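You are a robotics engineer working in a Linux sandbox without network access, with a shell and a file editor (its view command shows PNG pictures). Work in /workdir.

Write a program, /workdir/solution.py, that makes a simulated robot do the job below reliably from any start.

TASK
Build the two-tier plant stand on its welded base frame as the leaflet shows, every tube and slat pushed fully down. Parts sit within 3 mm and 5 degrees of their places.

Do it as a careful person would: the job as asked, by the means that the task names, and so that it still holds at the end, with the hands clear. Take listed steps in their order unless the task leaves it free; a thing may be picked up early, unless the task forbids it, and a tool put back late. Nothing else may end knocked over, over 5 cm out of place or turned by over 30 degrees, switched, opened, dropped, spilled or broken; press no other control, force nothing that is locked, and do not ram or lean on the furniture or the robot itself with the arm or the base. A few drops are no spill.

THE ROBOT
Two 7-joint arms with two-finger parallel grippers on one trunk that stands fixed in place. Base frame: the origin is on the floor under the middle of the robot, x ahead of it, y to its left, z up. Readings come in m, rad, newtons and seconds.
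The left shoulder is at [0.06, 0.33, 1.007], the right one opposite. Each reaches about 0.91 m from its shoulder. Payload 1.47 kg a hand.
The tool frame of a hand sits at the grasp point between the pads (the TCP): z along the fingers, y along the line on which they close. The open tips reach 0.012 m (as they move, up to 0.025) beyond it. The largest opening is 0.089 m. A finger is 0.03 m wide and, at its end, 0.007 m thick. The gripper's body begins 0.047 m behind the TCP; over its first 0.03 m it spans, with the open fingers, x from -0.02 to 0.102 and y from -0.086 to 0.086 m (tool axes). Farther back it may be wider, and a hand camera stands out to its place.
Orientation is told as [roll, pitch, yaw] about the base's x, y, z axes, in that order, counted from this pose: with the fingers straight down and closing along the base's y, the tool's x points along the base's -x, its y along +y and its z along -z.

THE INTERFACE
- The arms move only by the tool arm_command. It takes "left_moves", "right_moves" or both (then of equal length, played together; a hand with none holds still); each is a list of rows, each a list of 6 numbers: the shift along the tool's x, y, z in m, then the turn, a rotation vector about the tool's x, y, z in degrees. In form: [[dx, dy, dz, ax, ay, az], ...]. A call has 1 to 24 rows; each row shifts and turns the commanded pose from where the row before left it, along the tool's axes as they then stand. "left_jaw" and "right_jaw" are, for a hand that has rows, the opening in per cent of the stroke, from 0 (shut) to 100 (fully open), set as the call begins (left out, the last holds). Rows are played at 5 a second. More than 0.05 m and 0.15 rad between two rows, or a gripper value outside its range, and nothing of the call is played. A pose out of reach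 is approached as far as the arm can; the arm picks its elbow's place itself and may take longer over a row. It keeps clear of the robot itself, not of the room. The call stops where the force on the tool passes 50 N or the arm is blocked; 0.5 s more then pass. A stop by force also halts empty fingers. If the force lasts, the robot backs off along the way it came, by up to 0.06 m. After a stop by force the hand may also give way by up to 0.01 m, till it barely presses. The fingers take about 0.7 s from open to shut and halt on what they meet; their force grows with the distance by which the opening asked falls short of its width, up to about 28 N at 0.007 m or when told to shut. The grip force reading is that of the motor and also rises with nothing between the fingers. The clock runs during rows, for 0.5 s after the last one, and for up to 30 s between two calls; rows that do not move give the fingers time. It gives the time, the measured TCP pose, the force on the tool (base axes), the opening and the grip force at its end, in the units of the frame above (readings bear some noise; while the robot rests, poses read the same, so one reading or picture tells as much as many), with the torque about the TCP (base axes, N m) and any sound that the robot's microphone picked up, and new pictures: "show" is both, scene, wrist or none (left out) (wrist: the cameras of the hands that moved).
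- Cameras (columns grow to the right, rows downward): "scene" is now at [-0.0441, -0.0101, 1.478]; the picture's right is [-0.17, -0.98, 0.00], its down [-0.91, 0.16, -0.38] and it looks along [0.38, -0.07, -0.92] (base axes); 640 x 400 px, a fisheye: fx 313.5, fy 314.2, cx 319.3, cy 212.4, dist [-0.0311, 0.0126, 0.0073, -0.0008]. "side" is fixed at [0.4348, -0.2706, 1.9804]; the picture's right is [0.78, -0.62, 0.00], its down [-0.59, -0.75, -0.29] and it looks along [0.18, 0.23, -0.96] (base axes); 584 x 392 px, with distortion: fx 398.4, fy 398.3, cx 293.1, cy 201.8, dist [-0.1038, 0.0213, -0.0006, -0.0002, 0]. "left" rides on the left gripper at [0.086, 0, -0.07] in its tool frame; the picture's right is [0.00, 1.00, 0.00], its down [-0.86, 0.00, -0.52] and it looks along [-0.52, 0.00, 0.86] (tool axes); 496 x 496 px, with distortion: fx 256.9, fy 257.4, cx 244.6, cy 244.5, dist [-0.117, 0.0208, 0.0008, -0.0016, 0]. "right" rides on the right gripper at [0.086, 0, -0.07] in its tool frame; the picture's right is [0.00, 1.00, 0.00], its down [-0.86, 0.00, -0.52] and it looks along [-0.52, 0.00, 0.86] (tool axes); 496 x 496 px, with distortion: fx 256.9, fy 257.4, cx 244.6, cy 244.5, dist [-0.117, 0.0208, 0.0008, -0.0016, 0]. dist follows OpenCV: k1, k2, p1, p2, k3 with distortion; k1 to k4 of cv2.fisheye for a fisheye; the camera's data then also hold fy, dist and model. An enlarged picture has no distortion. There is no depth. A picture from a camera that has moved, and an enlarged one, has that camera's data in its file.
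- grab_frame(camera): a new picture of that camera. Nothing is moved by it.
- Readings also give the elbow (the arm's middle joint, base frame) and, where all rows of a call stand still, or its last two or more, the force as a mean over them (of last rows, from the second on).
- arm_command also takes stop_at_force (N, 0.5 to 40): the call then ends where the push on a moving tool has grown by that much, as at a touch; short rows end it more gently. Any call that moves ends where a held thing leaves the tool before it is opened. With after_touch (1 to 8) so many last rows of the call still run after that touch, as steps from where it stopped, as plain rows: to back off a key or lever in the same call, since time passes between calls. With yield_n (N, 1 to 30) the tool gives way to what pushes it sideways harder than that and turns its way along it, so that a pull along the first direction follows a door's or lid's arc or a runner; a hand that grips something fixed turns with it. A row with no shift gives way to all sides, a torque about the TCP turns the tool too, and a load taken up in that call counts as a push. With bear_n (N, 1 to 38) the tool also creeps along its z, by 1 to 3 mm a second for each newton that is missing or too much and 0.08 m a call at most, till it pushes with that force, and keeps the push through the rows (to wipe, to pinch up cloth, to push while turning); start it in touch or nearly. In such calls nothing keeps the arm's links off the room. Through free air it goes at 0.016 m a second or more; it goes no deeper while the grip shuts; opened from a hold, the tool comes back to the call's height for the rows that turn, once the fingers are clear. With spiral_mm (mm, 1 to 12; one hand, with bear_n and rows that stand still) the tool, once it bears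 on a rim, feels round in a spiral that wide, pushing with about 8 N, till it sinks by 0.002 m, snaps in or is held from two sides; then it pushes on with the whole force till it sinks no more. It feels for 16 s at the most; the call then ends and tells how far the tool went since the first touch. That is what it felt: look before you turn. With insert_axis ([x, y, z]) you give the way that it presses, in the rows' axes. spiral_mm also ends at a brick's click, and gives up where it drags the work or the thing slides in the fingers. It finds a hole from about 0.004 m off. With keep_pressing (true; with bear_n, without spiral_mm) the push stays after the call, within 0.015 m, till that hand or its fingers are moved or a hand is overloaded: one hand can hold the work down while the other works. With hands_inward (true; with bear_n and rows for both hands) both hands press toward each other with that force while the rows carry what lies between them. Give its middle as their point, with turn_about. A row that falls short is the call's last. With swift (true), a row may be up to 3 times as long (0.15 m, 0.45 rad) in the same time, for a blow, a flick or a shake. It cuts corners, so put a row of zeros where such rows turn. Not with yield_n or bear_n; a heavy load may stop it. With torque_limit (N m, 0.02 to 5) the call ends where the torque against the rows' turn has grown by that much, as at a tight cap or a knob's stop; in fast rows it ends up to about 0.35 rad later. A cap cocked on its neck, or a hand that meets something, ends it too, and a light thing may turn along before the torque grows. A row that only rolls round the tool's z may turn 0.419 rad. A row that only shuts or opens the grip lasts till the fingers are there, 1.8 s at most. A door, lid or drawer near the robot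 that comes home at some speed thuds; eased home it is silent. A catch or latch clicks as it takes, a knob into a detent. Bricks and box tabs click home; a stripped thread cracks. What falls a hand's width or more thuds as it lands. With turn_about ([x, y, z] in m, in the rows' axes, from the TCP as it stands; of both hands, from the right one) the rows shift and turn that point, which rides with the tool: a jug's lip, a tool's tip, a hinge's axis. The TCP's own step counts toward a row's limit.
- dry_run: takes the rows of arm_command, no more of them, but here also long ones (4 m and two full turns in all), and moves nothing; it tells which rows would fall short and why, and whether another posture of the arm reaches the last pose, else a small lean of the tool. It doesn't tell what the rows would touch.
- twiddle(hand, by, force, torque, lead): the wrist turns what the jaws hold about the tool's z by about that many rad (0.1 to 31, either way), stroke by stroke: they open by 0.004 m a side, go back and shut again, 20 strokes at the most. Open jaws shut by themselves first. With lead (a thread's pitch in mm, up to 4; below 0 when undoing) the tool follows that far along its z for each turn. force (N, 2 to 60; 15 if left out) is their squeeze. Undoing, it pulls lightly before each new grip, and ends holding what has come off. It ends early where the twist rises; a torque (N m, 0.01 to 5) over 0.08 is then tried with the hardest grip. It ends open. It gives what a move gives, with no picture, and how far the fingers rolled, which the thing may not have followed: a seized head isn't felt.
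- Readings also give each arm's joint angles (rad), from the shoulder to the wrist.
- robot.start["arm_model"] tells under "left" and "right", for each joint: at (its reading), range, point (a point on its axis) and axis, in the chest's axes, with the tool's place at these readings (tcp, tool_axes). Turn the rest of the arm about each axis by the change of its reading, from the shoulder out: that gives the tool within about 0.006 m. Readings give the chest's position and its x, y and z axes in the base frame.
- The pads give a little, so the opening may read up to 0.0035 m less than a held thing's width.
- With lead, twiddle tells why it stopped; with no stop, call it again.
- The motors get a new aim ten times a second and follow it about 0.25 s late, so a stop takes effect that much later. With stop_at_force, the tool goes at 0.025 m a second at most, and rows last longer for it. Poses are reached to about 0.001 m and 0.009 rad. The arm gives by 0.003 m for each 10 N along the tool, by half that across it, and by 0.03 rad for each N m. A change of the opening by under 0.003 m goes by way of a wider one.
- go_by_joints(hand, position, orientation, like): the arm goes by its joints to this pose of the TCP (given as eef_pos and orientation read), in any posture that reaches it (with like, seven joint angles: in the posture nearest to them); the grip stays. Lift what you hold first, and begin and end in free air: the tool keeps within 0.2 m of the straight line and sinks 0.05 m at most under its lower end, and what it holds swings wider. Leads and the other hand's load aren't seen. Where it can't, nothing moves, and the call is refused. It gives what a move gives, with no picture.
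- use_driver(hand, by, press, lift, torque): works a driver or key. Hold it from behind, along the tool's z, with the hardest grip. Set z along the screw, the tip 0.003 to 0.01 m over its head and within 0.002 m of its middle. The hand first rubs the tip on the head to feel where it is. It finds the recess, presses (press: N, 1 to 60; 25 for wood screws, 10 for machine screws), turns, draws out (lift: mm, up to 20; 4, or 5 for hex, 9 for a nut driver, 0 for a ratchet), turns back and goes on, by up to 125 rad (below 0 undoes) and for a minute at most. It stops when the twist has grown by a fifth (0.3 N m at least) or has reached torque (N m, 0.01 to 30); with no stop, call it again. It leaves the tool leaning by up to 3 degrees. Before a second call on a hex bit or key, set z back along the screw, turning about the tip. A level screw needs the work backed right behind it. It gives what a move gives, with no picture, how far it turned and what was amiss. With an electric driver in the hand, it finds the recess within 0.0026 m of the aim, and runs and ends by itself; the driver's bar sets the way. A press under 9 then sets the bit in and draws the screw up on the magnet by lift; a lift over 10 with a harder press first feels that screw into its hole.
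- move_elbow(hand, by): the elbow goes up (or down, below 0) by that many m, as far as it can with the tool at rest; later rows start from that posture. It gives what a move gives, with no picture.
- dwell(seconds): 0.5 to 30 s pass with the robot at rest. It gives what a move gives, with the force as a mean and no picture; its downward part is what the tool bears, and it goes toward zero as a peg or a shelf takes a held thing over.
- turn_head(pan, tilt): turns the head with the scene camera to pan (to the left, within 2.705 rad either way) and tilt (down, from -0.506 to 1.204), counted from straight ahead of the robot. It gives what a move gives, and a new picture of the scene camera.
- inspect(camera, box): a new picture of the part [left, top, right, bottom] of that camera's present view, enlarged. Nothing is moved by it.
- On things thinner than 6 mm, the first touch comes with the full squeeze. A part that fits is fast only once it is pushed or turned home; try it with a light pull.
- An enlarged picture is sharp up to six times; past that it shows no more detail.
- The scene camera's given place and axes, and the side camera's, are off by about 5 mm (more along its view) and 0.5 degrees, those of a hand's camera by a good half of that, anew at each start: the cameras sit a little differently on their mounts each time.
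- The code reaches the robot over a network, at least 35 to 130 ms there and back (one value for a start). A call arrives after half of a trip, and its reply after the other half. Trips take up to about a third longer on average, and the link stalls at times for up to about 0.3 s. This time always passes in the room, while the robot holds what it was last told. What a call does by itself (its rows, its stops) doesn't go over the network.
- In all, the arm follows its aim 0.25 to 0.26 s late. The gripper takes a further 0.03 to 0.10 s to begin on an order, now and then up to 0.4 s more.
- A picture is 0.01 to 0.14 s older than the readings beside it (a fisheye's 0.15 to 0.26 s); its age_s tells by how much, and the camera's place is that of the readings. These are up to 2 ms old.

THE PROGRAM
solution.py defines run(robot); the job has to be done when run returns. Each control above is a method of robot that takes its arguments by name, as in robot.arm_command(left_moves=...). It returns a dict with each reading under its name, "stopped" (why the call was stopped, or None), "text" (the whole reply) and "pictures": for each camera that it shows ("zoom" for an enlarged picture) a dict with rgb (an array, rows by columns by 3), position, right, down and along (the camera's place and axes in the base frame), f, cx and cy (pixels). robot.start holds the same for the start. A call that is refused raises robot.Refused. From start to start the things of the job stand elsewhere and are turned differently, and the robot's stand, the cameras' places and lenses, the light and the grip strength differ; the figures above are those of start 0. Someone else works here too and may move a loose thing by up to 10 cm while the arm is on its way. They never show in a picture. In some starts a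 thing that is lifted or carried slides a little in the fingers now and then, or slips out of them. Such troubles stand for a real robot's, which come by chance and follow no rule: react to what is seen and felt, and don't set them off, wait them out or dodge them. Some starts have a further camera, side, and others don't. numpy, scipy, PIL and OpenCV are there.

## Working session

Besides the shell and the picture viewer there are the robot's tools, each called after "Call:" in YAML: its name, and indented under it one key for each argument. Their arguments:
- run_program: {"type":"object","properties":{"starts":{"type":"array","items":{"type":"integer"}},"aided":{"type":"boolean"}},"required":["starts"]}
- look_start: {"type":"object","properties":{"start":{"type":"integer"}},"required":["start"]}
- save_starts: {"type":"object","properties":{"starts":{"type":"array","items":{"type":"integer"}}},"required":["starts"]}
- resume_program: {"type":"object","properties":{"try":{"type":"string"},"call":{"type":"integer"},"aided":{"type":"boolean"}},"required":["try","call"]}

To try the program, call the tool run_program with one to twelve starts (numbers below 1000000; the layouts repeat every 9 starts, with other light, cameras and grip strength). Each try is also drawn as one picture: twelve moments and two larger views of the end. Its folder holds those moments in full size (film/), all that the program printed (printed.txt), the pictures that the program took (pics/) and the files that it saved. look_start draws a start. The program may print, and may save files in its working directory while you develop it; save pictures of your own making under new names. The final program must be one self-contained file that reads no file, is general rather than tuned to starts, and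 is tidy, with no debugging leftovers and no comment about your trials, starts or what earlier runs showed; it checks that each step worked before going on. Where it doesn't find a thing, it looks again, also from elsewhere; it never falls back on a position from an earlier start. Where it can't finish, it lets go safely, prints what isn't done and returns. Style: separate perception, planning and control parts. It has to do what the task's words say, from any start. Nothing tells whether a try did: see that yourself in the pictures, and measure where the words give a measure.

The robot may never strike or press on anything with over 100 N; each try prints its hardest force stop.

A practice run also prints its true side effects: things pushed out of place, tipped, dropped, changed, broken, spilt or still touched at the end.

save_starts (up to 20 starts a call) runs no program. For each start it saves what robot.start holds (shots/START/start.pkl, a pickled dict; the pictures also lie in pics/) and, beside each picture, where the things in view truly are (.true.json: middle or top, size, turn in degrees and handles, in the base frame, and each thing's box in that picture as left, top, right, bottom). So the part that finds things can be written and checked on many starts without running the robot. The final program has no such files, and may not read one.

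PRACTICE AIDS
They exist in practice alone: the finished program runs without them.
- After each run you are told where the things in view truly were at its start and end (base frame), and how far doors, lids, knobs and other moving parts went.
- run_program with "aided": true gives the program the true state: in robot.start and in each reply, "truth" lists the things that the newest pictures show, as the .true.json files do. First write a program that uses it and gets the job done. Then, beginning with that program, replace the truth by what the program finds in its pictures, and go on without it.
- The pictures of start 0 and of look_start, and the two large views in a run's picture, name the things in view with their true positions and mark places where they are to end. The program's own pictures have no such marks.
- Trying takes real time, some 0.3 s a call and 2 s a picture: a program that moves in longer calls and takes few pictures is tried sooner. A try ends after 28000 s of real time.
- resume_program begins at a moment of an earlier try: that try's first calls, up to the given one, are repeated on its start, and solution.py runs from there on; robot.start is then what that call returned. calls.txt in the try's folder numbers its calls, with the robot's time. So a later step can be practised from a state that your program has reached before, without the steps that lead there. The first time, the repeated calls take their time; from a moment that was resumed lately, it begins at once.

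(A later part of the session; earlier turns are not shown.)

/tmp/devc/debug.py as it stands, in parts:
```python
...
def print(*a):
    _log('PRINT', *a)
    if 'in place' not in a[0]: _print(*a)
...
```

Call:
run_program:
  starts: [100,101,102,103,104,105,106,107,108,109,110,111]
  aided: false

```text
start 100: the program ran to its end; ended at 942 s after 516 calls; force stops 0; side effects: none; picture: runs/015_start100/film.png
truly, at the start (base frame, m): upright tube middle [0.571, -0.18, 0.808], turned -91.0 degrees; upright tube middle [0.57, -0.244, 0.808], turned -91.0 degrees; upright tube middle [0.623, -0.181, 0.808], turned -91.0 degrees; upright tube middle [0.622, -0.245, 0.808], turned -91.0 degrees; top rail middle [0.739, -0.184, 0.776], turned -91.0 degrees; top rail middle [0.738, -0.248, 0.776], turned -91.0 degrees; wooden slat middle [0.756, 0.192, 0.747], turned -1.0 degrees; wooden slat middle [0.764, 0.243, 0.747], turned 2.0 degrees; wooden slat middle [0.745, 0.32, 0.747], turned 6.0 degrees; wooden slat middle [0.764, 0.386, 0.747], turned 1.0 degrees; wooden slat middle [0.761, 0.467, 0.747], turned 5.0 degrees; wooden slat middle [0.739, -0.325, 0.747], turned -4.0 degrees; wooden slat middle [0.716, -0.436, 0.747], turned 16.0 degrees; workshop door middle [-0.001, -0.727, 1.023], turned to 0.0 degrees (shut 0.0, open 95.0)
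truly, at the end (base frame, m): upright tube middle [0.738, 0.117, 0.824], turned -1.0 degrees; upright tube middle [0.578, 0.119, 0.824], turned -91.0 degrees; upright tube middle [0.736, -0.083, 0.824], turned 179.0 degrees; upright tube middle [0.576, -0.081, 0.824], turned -91.0 degrees; top rail middle [0.658, 0.118, 0.888], turned -91.0 degrees; top rail middle [0.656, -0.082, 0.888], turned -91.0 degrees; wooden slat middle [0.703, 0.017, 0.771], turned -91.0 degrees; wooden slat middle [0.657, 0.018, 0.771], turned -91.0 degrees; wooden slat middle [0.726, 0.018, 0.911], turned -91.0 degrees; wooden slat middle [0.634, 0.018, 0.911], turned -91.0 degrees; wooden slat middle [0.587, 0.02, 0.911], turned -91.0 degrees; wooden slat middle [0.61, 0.019, 0.771], turned 89.0 degrees; wooden slat middle [0.68, 0.018, 0.911], turned 89.0 degrees; wooden parts holder middle [0.692, -0.215, 0.751], turned -92.0 degrees
truly, parts that move: workshop door turns from 0 (shut) to 95 (open) degrees: 0 at the start, 0 to 0 on the way, 0 at the end
lower slat 1 is in place
lower slat 2 is in place
lower slat 3 is in place
upright 1 is in place
setback: the part slipped out of the right hand
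upright 2 is in place
upright 3 is in place
upright 4 is in place
top rail 1 is in place
top rail 2 is in place
setback: the part slipped out of the left hand
top slat 1 is in place
setback: the slat isn't where it was
top slat 2 is in place
setback: the part slipped out of the left hand
setback: the slat couldn't be gripped where it lay, and was drawn aside
top slat 3 is in place
top slat 4 is in place
the plant stand is built

start 101: the program ran to its end; ended at 602 s after 350 calls; force stops 0; side effects: none; picture: runs/015_start101/film.png
truly, at the start (base frame, m): upright tube middle [0.565, -0.207, 0.808], turned -91.0 degrees; upright tube middle [0.563, -0.271, 0.808], turned -91.0 degrees; upright tube middle [0.617, -0.208, 0.808], turned -91.0 degrees; upright tube middle [0.615, -0.272, 0.808], turned -91.0 degrees; top rail middle [0.733, -0.211, 0.776], turned -91.0 degrees; top rail middle [0.731, -0.275, 0.776], turned -91.0 degrees; wooden slat middle [0.758, 0.172, 0.747], turned -12.0 degrees; wooden slat middle [0.753, 0.244, 0.747], turned -1.0 degrees; wooden slat middle [0.718, 0.315, 0.747], turned -6.0 degrees; wooden slat middle [0.75, 0.379, 0.747], turned -3.0 degrees; wooden slat middle [0.707, 0.445, 0.747], turned -8.0 degrees; wooden slat middle [0.795, -0.345, 0.747], turned -1.0 degrees; wooden slat middle [0.644, -0.426, 0.747], turned 8.0 degrees
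truly, at the end (base frame, m): upright tube middle [0.739, 0.102, 0.824], turned 0.0 degrees; upright tube middle [0.579, 0.102, 0.824], turned -90.0 degrees; upright tube middle [0.738, -0.098, 0.824], turned 180.0 degrees; upright tube middle [0.578, -0.098, 0.824], turned -90.0 degrees; top rail middle [0.659, 0.102, 0.888], turned -90.0 degrees; top rail middle [0.658, -0.098, 0.888], turned -90.0 degrees; wooden slat middle [0.705, 0.002, 0.771], turned -90.0 degrees; wooden slat middle [0.659, 0.002, 0.771], turned -90.0 degrees; wooden slat middle [0.589, 0.003, 0.911], turned -90.0 degrees; wooden slat middle [0.727, 0.002, 0.911], turned -90.0 degrees; wooden slat middle [0.635, 0.003, 0.911], turned -90.0 degrees; wooden slat middle [0.681, 0.003, 0.911], turned 90.0 degrees; wooden slat middle [0.613, 0.002, 0.771], turned 90.0 degrees; wooden parts holder middle [0.686, -0.242, 0.751], turned -91.0 degrees
lower slat 1 is in place
lower slat 2 is in place
lower slat 3 is in place
upright 1 is in place
upright 2 is in place
upright 3 is in place
upright 4 is in place
top rail 1 is in place
top rail 2 is in place
top slat 1 is in place
top slat 2 is in place
top slat 3 is in place
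top slat 4 is in place
the plant stand is built

start 102: the program ran to its end; ended at 586 s after 351 calls; force stops 0; side effects: none; picture: runs/015_start102/film.png
truly, at the start (base frame, m): upright tube middle [0.585, -0.163, 0.808], turned -100.0 degrees; upright tube middle [0.574, -0.226, 0.808], turned -100.0 degrees; upright tube middle [0.636, -0.172, 0.808], turned -100.0 degrees; upright tube middle [0.625, -0.235, 0.808], turned -100.0 degrees; top rail middle [0.75, -0.192, 0.776], turned -100.0 degrees; top rail middle [0.739, -0.255, 0.776], turned -100.0 degrees; wooden slat middle [0.684, 0.165, 0.747], turned 6.0 degrees; wooden slat middle [0.685, 0.254, 0.747], turned 1.0 degrees; wooden slat middle [0.733, 0.318, 0.747], turned 4.0 degrees; wooden slat middle [0.748, 0.376, 0.747], turned 0.0 degrees; wooden slat middle [0.705, 0.452, 0.747], turned 6.0 degrees; wooden slat middle [0.846, -0.345, 0.747], turned -2.0 degrees; wooden slat middle [0.709, -0.441, 0.747], turned 16.0 degrees; wooden parts holder middle [0.7, -0.216, 0.751], turned -100.0 degrees
truly, at the end (base frame, m): upright tube middle [0.741, 0.118, 0.824], turned -91.0 degrees; upright tube middle [0.738, -0.083, 0.824], turned 179.0 degrees; upright tube middle [0.581, 0.12, 0.824], turned -91.0 degrees; upright tube middle [0.578, -0.08, 0.824], turned -91.0 degrees; top rail middle [0.661, 0.119, 0.888], turned -91.0 degrees; top rail middle [0.658, -0.081, 0.888], turned -91.0 degrees; wooden slat middle [0.706, 0.018, 0.771], turned -91.0 degrees; wooden slat middle [0.66, 0.019, 0.771], turned -91.0 degrees; wooden slat middle [0.614, 0.02, 0.771], turned -91.0 degrees; wooden slat middle [0.728, 0.018, 0.911], turned -91.0 degrees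; wooden slat middle [0.637, 0.02, 0.911], turned -91.0 degrees; wooden slat middle [0.591, 0.02, 0.911], turned 89.0 degrees; wooden slat middle [0.682, 0.019, 0.911], turned 89.0 degrees; wooden parts holder middle [0.699, -0.216, 0.751], turned -100.0 degrees
lower slat 1 is in place
lower slat 2 is in place
lower slat 3 is in place
upright 1 is in place
upright 2 is in place
upright 3 is in place
upright 4 is in place
top rail 1 is in place
top rail 2 is in place
top slat 1 is in place
top slat 2 is in place
top slat 3 is in place
top slat 4 is in place
the plant stand is built

start 103: the program ran to its end; ended at 786 s after 421 calls; force stops 0; side effects: none; picture: runs/015_start103/film.png
truly, at the start (base frame, m): upright tube middle [0.605, -0.173, 0.808], turned -92.0 degrees; upright tube middle [0.603, -0.237, 0.808], turned -92.0 degrees; upright tube middle [0.657, -0.175, 0.808], turned -92.0 degrees; upright tube middle [0.655, -0.239, 0.808], turned -92.0 degrees; top rail middle [0.773, -0.179, 0.776], turned -92.0 degrees; top rail middle [0.771, -0.243, 0.776], turned -92.0 degrees; wooden slat middle [0.697, 0.151, 0.747], turned 3.0 degrees; wooden slat middle [0.771, 0.232, 0.747], turned -8.0 degrees; wooden slat middle [0.691, 0.308, 0.747], turned -4.0 degrees; wooden slat middle [0.747, 0.381, 0.747], turned 5.0 degrees; wooden slat middle [0.755, 0.468, 0.747], turned -15.0 degrees; wooden slat middle [0.684, -0.343, 0.747], turned 2.0 degrees; wooden slat middle [0.644, -0.432, 0.747], turned -3.0 degrees; wooden parts holder middle [0.726, -0.209, 0.751], turned -92.0 degrees; welded base frame middle [0.755, 0.0, 0.764], turned -90.0 degrees
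truly, at the end (base frame, m): upright tube middle [0.737, 0.11, 0.824], turned -90.0 degrees; upright tube middle [0.577, 0.111, 0.824], turned -90.0 degrees; upright tube middle [0.736, -0.09, 0.824], turned 180.0 degrees; upright tube middle [0.576, -0.089, 0.824], turned -90.0 degrees; top rail middle [0.657, 0.111, 0.888], turned -90.0 degrees; top rail middle [0.656, -0.089, 0.888], turned -90.0 degrees; wooden slat middle [0.703, 0.011, 0.771], turned -90.0 degrees; wooden slat middle [0.611, 0.011, 0.771], turned -90.0 degrees; wooden slat middle [0.657, 0.011, 0.771], turned -90.0 degrees; wooden slat middle [0.726, 0.01, 0.912], turned -90.0 degrees; wooden slat middle [0.588, 0.011, 0.911], turned -90.0 degrees; wooden slat middle [0.633, 0.01, 0.911], turned 90.0 degrees; wooden slat middle [0.68, 0.011, 0.912], turned 90.0 degrees; wooden parts holder middle [0.726, -0.209, 0.751], turned -92.0 degrees
lower slat 1 is in place
lower slat 2 is in place
lower slat 3 is in place
upright 1 is in place
upright 2 is in place
upright 3 is in place
upright 4 is in place
top rail 1 is in place
top rail 2 is in place
setback: the part slipped out of the right hand
setback: the part slipped out of the right hand
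top slat 1 is in place
top slat 2 is in place
top slat 3 is in place
setback: the part slipped out of the left hand
top slat 4 is in place
the plant stand is built

start 104: the program ran to its end; ended at 783 s after 428 calls; force stops 0; side effects: none; picture: runs/015_start104/film.png
truly, at the start (base frame, m): upright tube middle [0.623, -0.21, 0.808], turned -88.0 degrees; upright tube middle [0.625, -0.274, 0.808], turned -88.0 degrees; upright tube middle [0.674, -0.208, 0.808], turned -88.0 degrees; upright tube middle [0.677, -0.272, 0.808], turned -88.0 degrees; top rail middle [0.79, -0.203, 0.776], turned -88.0 degrees; top rail middle [0.793, -0.267, 0.776], turned -88.0 degrees; wooden slat middle [0.658, 0.171, 0.747], turned 6.0 degrees; wooden slat middle [0.718, 0.25, 0.747], turned -7.0 degrees; wooden slat middle [0.694, 0.316, 0.747], turned 0.0 degrees; wooden slat middle [0.753, 0.382, 0.747], turned 1.0 degrees; wooden slat middle [0.742, 0.486, 0.747], turned -24.0 degrees; wooden slat middle [0.775, -0.344, 0.747], turned 4.0 degrees; wooden slat middle [0.66, -0.429, 0.747], turned -15.0 degrees; workshop door middle [-0.001, -0.727, 1.023], turned to 0.0 degrees (shut 0.0, open 95.0); welded base frame middle [0.755, 0.0, 0.764], turned -90.0 degrees
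truly, at the end (base frame, m): upright tube middle [0.74, 0.101, 0.824], turned -1.0 degrees; upright tube middle [0.58, 0.103, 0.824], turned -1.0 degrees; upright tube middle [0.738, -0.099, 0.824], turned -91.0 degrees; upright tube middle [0.578, -0.097, 0.824], turned -1.0 degrees; top rail middle [0.66, 0.102, 0.888], turned -91.0 degrees; top rail middle [0.658, -0.098, 0.888], turned -91.0 degrees; wooden slat middle [0.705, 0.002, 0.771], turned -90.0 degrees; wooden slat middle [0.658, 0.002, 0.771], turned -90.0 degrees; wooden slat middle [0.613, 0.002, 0.771], turned -90.0 degrees; wooden slat middle [0.682, 0.001, 0.911], turned -90.0 degrees; wooden slat middle [0.589, 0.003, 0.911], turned 89.0 degrees; wooden slat middle [0.727, 0.002, 0.911], turned 89.0 degrees; wooden slat middle [0.636, 0.003, 0.911], turned 89.0 degrees; wooden parts holder middle [0.746, -0.237, 0.751], turned -88.0 degrees
truly, parts that move: workshop door turns from 0 (shut) to 95 (open) degrees: 0 at the start, 0 to 0 on the way, 0 at the end
lower slat 1 is in place
setback: the part slipped out of the left hand
lower slat 2 is in place
lower slat 3 is in place
upright 1 is in place
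upright 2 is in place
upright 3 is in place
upright 4 is in place
top rail 1 is in place
top rail 2 is in place
top slat 1 is in place
top slat 2 is in place
top slat 3 is in place
setback: the part slipped out of the left hand
setback: the part slipped out of the left hand
top slat 4 is in place
the plant stand is built

start 105: the program ran to its end; ended at 607 s after 354 calls; force stops 0; side effects: none; picture: runs/015_start105/film.png
truly, at the start (base frame, m): upright tube middle [0.55, -0.207, 0.808], turned -87.0 degrees; upright tube middle [0.554, -0.271, 0.808], turned -87.0 degrees; upright tube middle [0.602, -0.204, 0.808], turned -87.0 degrees; upright tube middle [0.606, -0.268, 0.808], turned -87.0 degrees; top rail middle [0.718, -0.197, 0.776], turned -87.0 degrees; top rail middle [0.722, -0.261, 0.776], turned -87.0 degrees; wooden slat middle [0.654, 0.186, 0.747], turned 10.0 degrees; wooden slat middle [0.73, 0.256, 0.747], turned 2.0 degrees; wooden slat middle [0.737, 0.312, 0.747], turned 1.0 degrees; wooden slat middle [0.777, 0.373, 0.747], turned 6.0 degrees; wooden slat middle [0.826, 0.482, 0.747], turned 19.0 degrees; wooden slat middle [0.764, -0.345, 0.747], turned 3.0 degrees; wooden slat middle [0.758, -0.434, 0.747], turned -8.0 degrees; wooden parts holder middle [0.674, -0.231, 0.751], turned -87.0 degrees
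truly, at the end (base frame, m): upright tube middle [0.739, 0.104, 0.824], turned -1.0 degrees; upright tube middle [0.579, 0.106, 0.824], turned -1.0 degrees; upright tube middle [0.736, -0.096, 0.824], turned -91.0 degrees; upright tube middle [0.576, -0.094, 0.824], turned -1.0 degrees; top rail middle [0.659, 0.105, 0.888], turned -91.0 degrees; top rail middle [0.657, -0.095, 0.888], turned -91.0 degrees; wooden slat middle [0.704, 0.005, 0.771], turned -91.0 degrees; wooden slat middle [0.658, 0.005, 0.771], turned -91.0 degrees; wooden slat middle [0.611, 0.005, 0.771], turned -91.0 degrees; wooden slat middle [0.681, 0.005, 0.911], turned -91.0 degrees; wooden slat middle [0.589, 0.006, 0.911], turned -91.0 degrees; wooden slat middle [0.727, 0.004, 0.911], turned 89.0 degrees; wooden slat middle [0.635, 0.006, 0.911], turned 89.0 degrees; wooden parts holder middle [0.674, -0.231, 0.751], turned -87.0 degrees
lower slat 1 is in place
lower slat 2 is in place
lower slat 3 is in place
upright 1 is in place
upright 2 is in place
upright 3 is in place
upright 4 is in place
top rail 1 is in place
top rail 2 is in place
top slat 1 is in place
top slat 2 is in place
top slat 3 is in place
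top slat 4 is in place
the plant stand is built

start 106: the program ran to its end; ended at 743 s after 431 calls; force stops 0; side effects: none; picture: runs/015_start106/film.png
truly, at the start (base frame, m): upright tube middle [0.549, -0.182, 0.808], turned -94.0 degrees; upright tube middle [0.545, -0.246, 0.808], turned -94.0 degrees; upright tube middle [0.601, -0.186, 0.808], turned -94.0 degrees; upright tube middle [0.597, -0.25, 0.808], turned -94.0 degrees; top rail middle [0.717, -0.193, 0.776], turned -94.0 degrees; top rail middle [0.712, -0.257, 0.776], turned -94.0 degrees; wooden slat middle [0.736, 0.152, 0.747], turned 0.0 degrees; wooden slat middle [0.739, 0.236, 0.747], turned -8.0 degrees; wooden slat middle [0.772, 0.327, 0.747], turned -2.0 degrees; wooden slat middle [0.731, 0.384, 0.747], turned -3.0 degrees; wooden slat middle [0.767, 0.48, 0.747], turned 19.0 degrees; wooden slat middle [0.782, -0.333, 0.747], turned 5.0 degrees; wooden slat middle [0.743, -0.431, 0.747], turned -11.0 degrees; wooden parts holder middle [0.669, -0.222, 0.751], turned -94.0 degrees
truly, at the end (base frame, m): upright tube middle [0.737, 0.11, 0.824], turned -90.0 degrees; upright tube middle [0.577, 0.111, 0.824], turned -90.0 degrees; upright tube middle [0.736, -0.09, 0.824], turned 179.0 degrees; upright tube middle [0.576, -0.088, 0.824], turned -90.0 degrees; top rail middle [0.657, 0.111, 0.888], turned -90.0 degrees; top rail middle [0.656, -0.089, 0.888], turned -91.0 degrees; wooden slat middle [0.702, 0.01, 0.771], turned -90.0 degrees; wooden slat middle [0.657, 0.011, 0.771], turned -90.0 degrees; wooden slat middle [0.611, 0.012, 0.771], turned -91.0 degrees; wooden slat middle [0.726, 0.011, 0.912], turned -90.0 degrees;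 wooden slat middle [0.587, 0.011, 0.911], turned -91.0 degrees; wooden slat middle [0.68, 0.01, 0.912], turned 89.0 degrees; wooden slat middle [0.634, 0.012, 0.912], turned 90.0 degrees; wooden parts holder middle [0.668, -0.223, 0.751], turned -94.0 degrees
setback: the fingers met something beside the slat
lower slat 1 is in place
lower slat 2 is in place
lower slat 3 is in place
upright 1 is in place
upright 2 is in place
upright 3 is in place
upright 4 is in place
top rail 1 is in place
top rail 2 is in place
top slat 1 is in place
setback: the part slipped out of the right hand
top slat 2 is in place
top slat 3 is in place
setback: the slat isn't where it was
top slat 4 is in place
the plant stand is built

start 107: the program ran to its end; ended at 684 s after 373 calls; force stops 0; side effects: none; picture: runs/015_start107/film.png
truly, at the start (base frame, m): upright tube middle [0.574, -0.156, 0.808], turned -94.0 degrees; upright tube middle [0.569, -0.22, 0.808], turned -94.0 degrees; upright tube middle [0.625, -0.16, 0.808], turned -94.0 degrees; upright tube middle [0.621, -0.224, 0.808], turned -94.0 degrees; top rail middle [0.741, -0.168, 0.776], turned -94.0 degrees; top rail middle [0.737, -0.232, 0.776], turned -94.0 degrees; wooden slat middle [0.653, 0.174, 0.747], turned -7.0 degrees; wooden slat middle [0.777, 0.255, 0.747], turned 4.0 degrees; wooden slat middle [0.752, 0.315, 0.747], turned -2.0 degrees; wooden slat middle [0.779, 0.382, 0.747], turned 4.0 degrees; wooden slat middle [0.765, 0.476, 0.747], turned -2.0 degrees; wooden slat middle [0.834, -0.336, 0.747], turned 3.0 degrees; wooden slat middle [0.774, -0.446, 0.747], turned 31.0 degrees; wooden parts holder middle [0.693, -0.197, 0.751], turned -94.0 degrees
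truly, at the end (base frame, m): upright tube middle [0.74, 0.123, 0.824], turned -91.0 degrees; upright tube middle [0.58, 0.124, 0.824], turned -91.0 degrees; upright tube middle [0.738, -0.077, 0.824], turned 179.0 degrees; upright tube middle [0.578, -0.076, 0.824], turned -91.0 degrees; top rail middle [0.66, 0.124, 0.888], turned -90.0 degrees; top rail middle [0.658, -0.076, 0.888], turned -91.0 degrees; wooden slat middle [0.705, 0.023, 0.771], turned -91.0 degrees; wooden slat middle [0.659, 0.024, 0.771], turned -90.0 degrees; wooden slat middle [0.613, 0.025, 0.771], turned -91.0 degrees; wooden slat middle [0.728, 0.024, 0.911], turned -90.0 degrees; wooden slat middle [0.636, 0.024, 0.911], turned -90.0 degrees; wooden slat middle [0.682, 0.024, 0.911], turned 89.0 degrees; wooden slat middle [0.59, 0.025, 0.911], turned 90.0 degrees; wooden parts holder middle [0.693, -0.198, 0.751], turned -94.0 degrees
lower slat 1 is in place
setback: the part slipped out of the left hand
lower slat 2 is in place
lower slat 3 is in place
upright 1 is in place
upright 2 is in place
upright 3 is in place
upright 4 is in place
top rail 1 is in place
top rail 2 is in place
top slat 1 is in place
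top slat 2 is in place
top slat 3 is in place
top slat 4 is in place
the plant stand is built

start 108: the program ran to its end; ended at 597 s after 348 calls; force stops 0; side effects: none; picture: runs/015_start108/film.png
truly, at the start (base frame, m): upright tube middle [0.569, -0.203, 0.808], turned -89.0 degrees; upright tube middle [0.57, -0.267, 0.808], turned -89.0 degrees; upright tube middle [0.621, -0.202, 0.808], turned -89.0 degrees; upright tube middle [0.622, -0.266, 0.808], turned -89.0 degrees; top rail middle [0.737, -0.201, 0.776], turned -89.0 degrees; top rail middle [0.738, -0.265, 0.776], turned -89.0 degrees; wooden slat middle [0.677, 0.187, 0.747], turned 2.0 degrees; wooden slat middle [0.75, 0.253, 0.747], turned -7.0 degrees; wooden slat middle [0.74, 0.324, 0.747], turned 2.0 degrees; wooden slat middle [0.732, 0.39, 0.747], turned 0.0 degrees; wooden slat middle [0.855, 0.456, 0.747], turned -7.0 degrees; wooden slat middle [0.729, -0.338, 0.747], turned -2.0 degrees; wooden slat middle [0.738, -0.426, 0.747], turned -8.0 degrees; wooden parts holder middle [0.691, -0.234, 0.751], turned -89.0 degrees; welded base frame middle [0.755, 0.0, 0.764], turned -90.0 degrees
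truly, at the end (base frame, m): upright tube middle [0.739, 0.101, 0.824], turned 0.0 degrees; upright tube middle [0.579, 0.101, 0.824], turned 0.0 degrees; upright tube middle [0.739, -0.099, 0.824], turned -90.0 degrees; upright tube middle [0.579, -0.099, 0.824], turned -90.0 degrees; top rail middle [0.659, 0.101, 0.888], turned -90.0 degrees; top rail middle [0.659, -0.1, 0.888], turned -90.0 degrees; wooden slat middle [0.706, 0.001, 0.771], turned -90.0 degrees; wooden slat middle [0.659, 0.001, 0.771], turned -90.0 degrees; wooden slat middle [0.614, 0.001, 0.771], turned -90.0 degrees; wooden slat middle [0.682, 0.0, 0.912], turned -90.0 degrees; wooden slat middle [0.591, 0.001, 0.912], turned -90.0 degrees; wooden slat middle [0.728, 0.0, 0.912], turned 90.0 degrees; wooden slat middle [0.636, 0.001, 0.912], turned 90.0 degrees; wooden parts holder middle [0.691, -0.234, 0.751], turned -89.0 degrees
lower slat 1 is in place
lower slat 2 is in place
lower slat 3 is in place
upright 1 is in place
upright 2 is in place
upright 3 is in place
upright 4 is in place
top rail 1 is in place
top rail 2 is in place
top slat 1 is in place
top slat 2 is in place
top slat 3 is in place
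top slat 4 is in place
the plant stand is built

start 109: the program ran to its end; ended at 589 s after 342 calls; force stops 0; side effects: none; picture: runs/015_start109/film.png
truly, at the start (base frame, m): upright tube middle [0.571, -0.18, 0.808], turned -91.0 degrees; upright tube middle [0.57, -0.244, 0.808], turned -91.0 degrees; upright tube middle [0.623, -0.181, 0.808], turned -91.0 degrees; upright tube middle [0.622, -0.245, 0.808], turned -91.0 degrees; top rail middle [0.739, -0.184, 0.776], turned -91.0 degrees; top rail middle [0.738, -0.248, 0.776], turned -91.0 degrees; wooden slat middle [0.756, 0.192, 0.747], turned -1.0 degrees; wooden slat middle [0.764, 0.243, 0.747], turned 2.0 degrees; wooden slat middle [0.745, 0.32, 0.747], turned 6.0 degrees; wooden slat middle [0.764, 0.386, 0.747], turned 1.0 degrees; wooden slat middle [0.761, 0.467, 0.747], turned 5.0 degrees; wooden slat middle [0.739, -0.325, 0.747], turned -4.0 degrees; wooden slat middle [0.716, -0.436, 0.747], turned 16.0 degrees; wooden parts holder middle [0.692, -0.215, 0.751], turned -91.0 degrees; welded base frame middle [0.755, 0.0, 0.764], turned -90.0 degrees
truly, at the end (base frame, m): upright tube middle [0.738, 0.12, 0.824], turned 0.0 degrees; upright tube middle [0.578, 0.121, 0.824], turned -90.0 degrees; upright tube middle [0.737, -0.08, 0.824], turned 180.0 degrees; upright tube middle [0.577, -0.079, 0.824], turned -90.0 degrees; top rail middle [0.658, 0.121, 0.888], turned -90.0 degrees; top rail middle [0.657, -0.079, 0.888], turned -90.0 degrees; wooden slat middle [0.704, 0.02, 0.771], turned -90.0 degrees; wooden slat middle [0.658, 0.021, 0.771], turned -90.0 degrees; wooden slat middle [0.612, 0.021, 0.771], turned -90.0 degrees; wooden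 slat middle [0.727, 0.02, 0.911], turned -91.0 degrees; wooden slat middle [0.589, 0.022, 0.911], turned -90.0 degrees; wooden slat middle [0.681, 0.02, 0.911], turned 89.0 degrees; wooden slat middle [0.635, 0.021, 0.911], turned 90.0 degrees; wooden parts holder middle [0.692, -0.216, 0.751], turned -91.0 degrees
lower slat 1 is in place
lower slat 2 is in place
lower slat 3 is in place
upright 1 is in place
upright 2 is in place
upright 3 is in place
upright 4 is in place
top rail 1 is in place
top rail 2 is in place
top slat 1 is in place
top slat 2 is in place
top slat 3 is in place
top slat 4 is in place
the plant stand is built

start 110: the program ran to its end; ended at 600 s after 337 calls; force stops 0; side effects: none; picture: runs/015_start110/film.png
truly, at the start (base frame, m): upright tube middle [0.565, -0.207, 0.808], turned -91.0 degrees; upright tube middle [0.563, -0.271, 0.808], turned -91.0 degrees; upright tube middle [0.617, -0.208, 0.808], turned -91.0 degrees; upright tube middle [0.615, -0.272, 0.808], turned -91.0 degrees; top rail middle [0.733, -0.211, 0.776], turned -91.0 degrees; top rail middle [0.731, -0.275, 0.776], turned -91.0 degrees; wooden slat middle [0.758, 0.172, 0.747], turned -12.0 degrees; wooden slat middle [0.753, 0.244, 0.747], turned -1.0 degrees; wooden slat middle [0.718, 0.315, 0.747], turned -6.0 degrees; wooden slat middle [0.75, 0.379, 0.747], turned -3.0 degrees; wooden slat middle [0.707, 0.445, 0.747], turned -8.0 degrees; wooden slat middle [0.795, -0.345, 0.747], turned -1.0 degrees; wooden slat middle [0.644, -0.426, 0.747], turned 8.0 degrees; wooden parts holder middle [0.686, -0.242, 0.751], turned -91.0 degrees
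truly, at the end (base frame, m): upright tube middle [0.738, 0.1, 0.824], turned 0.0 degrees; upright tube middle [0.577, 0.101, 0.824], turned -90.0 degrees; upright tube middle [0.737, -0.1, 0.824], turned 180.0 degrees; upright tube middle [0.577, -0.099, 0.824], turned -90.0 degrees; top rail middle [0.658, 0.101, 0.888], turned -90.0 degrees; top rail middle [0.657, -0.099, 0.888], turned -90.0 degrees; wooden slat middle [0.703, 0.001, 0.771], turned -90.0 degrees; wooden slat middle [0.658, 0.001, 0.771], turned -90.0 degrees; wooden slat middle [0.612, 0.001, 0.771], turned -90.0 degrees; wooden slat middle [0.68, 0.0, 0.911], turned -90.0 degrees; wooden slat middle [0.589, 0.001, 0.911], turned -90.0 degrees; wooden slat middle [0.635, 0.001, 0.911], turned 90.0 degrees; wooden slat middle [0.726, 0.0, 0.912], turned 90.0 degrees; wooden parts holder middle [0.686, -0.242, 0.751], turned -91.0 degrees
lower slat 1 is in place
lower slat 2 is in place
lower slat 3 is in place
upright 1 is in place
upright 2 is in place
upright 3 is in place
upright 4 is in place
top rail 1 is in place
top rail 2 is in place
top slat 1 is in place
top slat 2 is in place
top slat 3 is in place
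top slat 4 is in place
the plant stand is built

start 111: the program ran to its end; ended at 580 s after 339 calls; force stops 0; side effects: none; picture: runs/015_start111/film.png
truly, at the start (base frame, m): upright tube middle [0.585, -0.163, 0.808], turned -100.0 degrees; upright tube middle [0.574, -0.226, 0.808], turned -100.0 degrees; upright tube middle [0.636, -0.172, 0.808], turned -100.0 degrees; upright tube middle [0.625, -0.235, 0.808], turned -100.0 degrees; top rail middle [0.75, -0.192, 0.776], turned -100.0 degrees; top rail middle [0.739, -0.255, 0.776], turned -100.0 degrees; wooden slat middle [0.684, 0.165, 0.747], turned 6.0 degrees; wooden slat middle [0.685, 0.254, 0.747], turned 1.0 degrees; wooden slat middle [0.733, 0.318, 0.747], turned 4.0 degrees; wooden slat middle [0.748, 0.376, 0.747], turned 0.0 degrees; wooden slat middle [0.705, 0.452, 0.747], turned 6.0 degrees; wooden slat middle [0.846, -0.345, 0.747], turned -2.0 degrees; wooden slat middle [0.709, -0.441, 0.747], turned 16.0 degrees; wooden parts holder middle [0.7, -0.216, 0.751], turned -100.0 degrees
truly, at the end (base frame, m): upright tube middle [0.736, 0.119, 0.824], turned -90.0 degrees; upright tube middle [0.735, -0.08, 0.824], turned 180.0 degrees; upright tube middle [0.576, 0.121, 0.824], turned -90.0 degrees; upright tube middle [0.575, -0.079, 0.824], turned -90.0 degrees; top rail middle [0.656, 0.12, 0.888], turned -90.0 degrees; top rail middle [0.655, -0.08, 0.888], turned -90.0 degrees; wooden slat middle [0.702, 0.02, 0.771], turned -90.0 degrees; wooden slat middle [0.656, 0.02, 0.771], turned -90.0 degrees; wooden slat middle [0.61, 0.021, 0.771], turned -90.0 degrees; wooden slat middle [0.724, 0.019, 0.911], turned -90.0 degrees; wooden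 slat middle [0.633, 0.02, 0.911], turned -90.0 degrees; wooden slat middle [0.587, 0.021, 0.911], turned 90.0 degrees; wooden slat middle [0.679, 0.02, 0.911], turned 90.0 degrees; wooden parts holder middle [0.699, -0.216, 0.751], turned -100.0 degrees
lower slat 1 is in place
lower slat 2 is in place
lower slat 3 is in place
upright 1 is in place
upright 2 is in place
upright 3 is in place
upright 4 is in place
top rail 1 is in place
top rail 2 is in place
top slat 1 is in place
top slat 2 is in place
top slat 3 is in place
top slat 4 is in place
the plant stand is built
```

View /workdir/runs/015_start100/film.png

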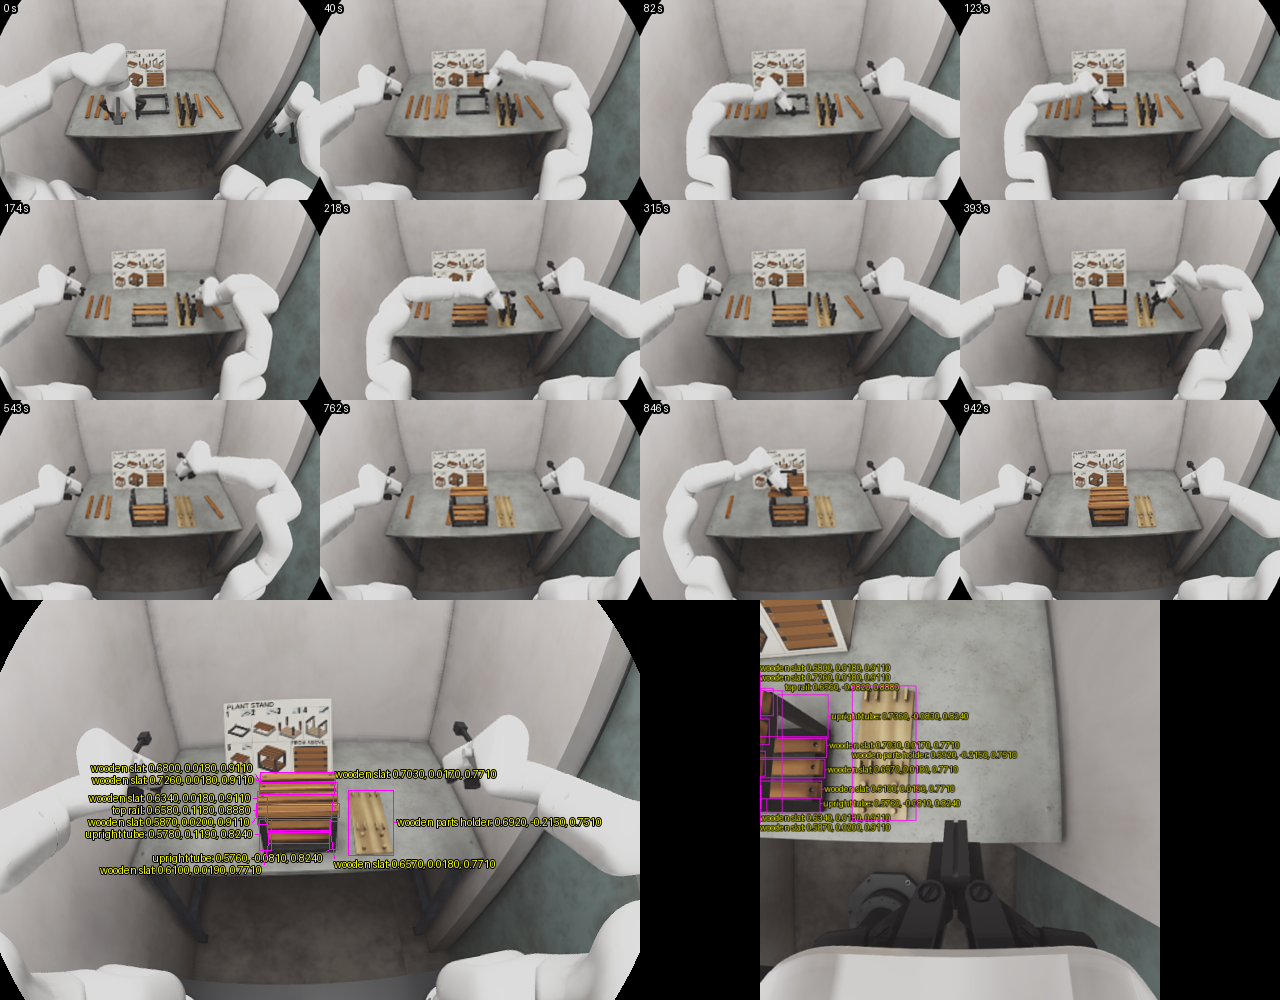

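```bash
cd /workdir && md5sum solution.py && ls runs/015_start100 && ls runs/015_start100/film && cat runs/015_start1*/printed.txt | grep -v "is in place" | sort | uniq -c
```

```text
db9d76c31911d3161192d789d186abe8  solution.py
calls.txt
film
film.png
pics
printed.txt
solution.py
00_0s.png
01_40s.png
02_82s.png
03_123s.png
04_174s.png
05_218s.png
06_315s.png
07_393s.png
08_543s.png
09_762s.png
10_846s.png
11_942s.png
      1 setback: the fingers met something beside the slat
      7 setback: the part slipped out of the left hand
      4 setback: the part slipped out of the right hand
      1 setback: the slat couldn't be gripped where it lay, and was drawn aside
      2 setback: the slat isn't where it was
     12 the plant stand is built
```

```bash
cd /workdir && cat > /tmp/measure.py <<'E'
import numpy as np
# x y z(mm) turn, in the order: 4 uprights, 2 rails, 7 slats
D={
100:"738 117 824 -1;578 119 824 -91;736 -83 824 179;576 -81 824 -91;658 118 888 -91;656 -82 888 -91;703 17 771 -91;657 18 771 -91;726 18 911 -91;634 18 911 -91;587 20 911 -91;610 19 771 89;680 18 911 89",
101:"739 102 824 0;579 102 824 -90;738 -98 824 180;578 -98 824 -90;659 102 888 -90;658 -98 888 -90;705 2 771 -90;659 2 771 -90;589 3 911 -90;727 2 911 -90;635 3 911 -90;681 3 911 90;613 2 771 90",
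102:"741 118 824 -91;738 -83 824 179;581 120 824 -91;578 -80 824 -91;661 119 888 -91;658 -81 888 -91;706 18 771 -91;660 19 771 -91;614 20 771 -91;728 18 911 -91;637 20 911 -91;591 20 911 89;682 19 911 89",
103:"737 110 824 -90;577 111 824 -90;736 -90 824 180;576 -89 824 -90;657 111 888 -90;656 -89 888 -90;703 11 771 -90;611 11 771 -90;657 11 771 -90;726 10 912 -90;588 11 911 -90;633 10 911 90;680 11 912 90",
104:"740 101 824 -1;580 103 824 -1;738 -99 824 -91;578 -97 824 -1;660 102 888 -91;658 -98 888 -91;705 2 771 -90;658 2 771 -90;613 2 771 -90;682 1 911 -90;589 3 911 89;727 2 911 89;636 3 911 89",
105:"739 104 824 -1;579 106 824 -1;736 -96 824 -91;576 -94 824 -1;659 105 888 -91;657 -95 888 -91;704 5 771 -91;658 5 771 -91;611 5 771 -91;681 5 911 -91;589 6 911 -91;727 4 911 89;635 6 911 89",
106:"737 110 824 -90;577 111 824 -90;736 -90 824 179;576 -88 824 -90;657 111 888 -90;656 -89 888 -91;702 10 771 -90;657 11 771 -90;611 12 771 -91;726 11 912 -90;587 11 911 -91;680 10 912 89;634 12 912 90",
107:"740 123 824 -91;580 124 824 -91;738 -77 824 179;578 -76 824 -91;660 124 888 -90;658 -76 888 -91;705 23 771 -91;659 24 771 -90;613 25 771 -91;728 24 911 -90;636 24 911 -90;682 24 911 89;590 25 911 90",
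108:"739 101 824 0;579 101 824 0;739 -99 824 -90;579 -99 824 -90;659 101 888 -90;659 -100 888 -90;706 1 771 -90;659 1 771 -90;614 1 771 -90;682 0 912 -90;591 1 912 -90;728 0 912 90;636 1 912 90",
109:"738 120 824 0;578 121 824 -90;737 -80 824 180;577 -79 824 -90;658 121 888 -90;657 -79 888 -90;704 20 771 -90;658 21 771 -90;612 21 771 -90;727 20 911 -91;589 22 911 -90;681 20 911 89;635 21 911 90",
110:"738 100 824 0;577 101 824 -90;737 -100 824 180;577 -99 824 -90;658 101 888 -90;657 -99 888 -90;703 1 771 -90;658 1 771 -90;612 1 771 -90;680 0 911 -90;589 1 911 -90;635 1 911 90;726 0 912 90",
111:"736 119 824 -90;735 -80 824 180;576 121 824 -90;575 -79 824 -90;656 120 888 -90;655 -80 888 -90;702 20 771 -90;656 20 771 -90;610 21 771 -90;724 19 911 -90;633 20 911 -90;587 21 911 90;679 20 911 90"}
G=np.array([(a*80,b*100,824) for a in(1,-1) for b in(1,-1)]+[(0,100,888),(0,-100,888)]+[(x,0,771.5) for x in(46,0,-46)]+[(x,0,911.5) for x in(69,23,-23,-69)])
for s,t in D.items():
    P=np.array([r.split() for r in t.split(';')],float); c=P[:4,:2].mean(0); q=P[:4,:2]-c
    g=np.sign(q)*[80,100]; a=np.arctan2((g[:,0]*q[:,1]-g[:,1]*q[:,0]).sum(),(g*q).sum())
    R=np.array([[np.cos(a),-np.sin(a)],[np.sin(a),np.cos(a)]]); L=np.c_[(P[:,:2]-c)@R,P[:,2]]
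    d=np.linalg.norm(L[:,None]-G,axis=2); ang=np.abs((P[:,3]-np.degrees(a)+45)%90-45)
    print(s,'places filled',len(set(d.argmin(1))),'worst mm %.1f'%d.min(1).max(),'worst deg %.1f'%ang.max(),'frame moved cm %.1f'%(np.hypot(*(c-[755,0]))/10))
E
python3 /tmp/measure.py; cmp solution.py runs/015_start111/solution.py && echo "solution.py is the file that was tried"
```

```text
100 places filled 13 worst mm 1.7 worst deg 0.4 frame moved cm 10.0
101 places filled 13 worst mm 1.3 worst deg 0.2 frame moved cm 9.7
102 places filled 13 worst mm 1.1 worst deg 0.1 frame moved cm 9.7
103 places filled 13 worst mm 1.0 worst deg 0.3 frame moved cm 9.9
104 places filled 13 worst mm 1.3 worst deg 0.6 frame moved cm 9.6
105 places filled 13 worst mm 1.0 worst deg 0.2 frame moved cm 9.8
106 places filled 13 worst mm 1.3 worst deg 0.6 frame moved cm 9.9
107 places filled 13 worst mm 1.2 worst deg 0.5 frame moved cm 9.9
108 places filled 13 worst mm 1.1 worst deg 0.0 frame moved cm 9.6
109 places filled 13 worst mm 1.3 worst deg 0.7 frame moved cm 10.0
110 places filled 13 worst mm 1.0 worst deg 0.2 frame moved cm 9.8
111 places filled 13 worst mm 1.1 worst deg 0.4 frame moved cm 10.2
solution.py is the file that was tried
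```

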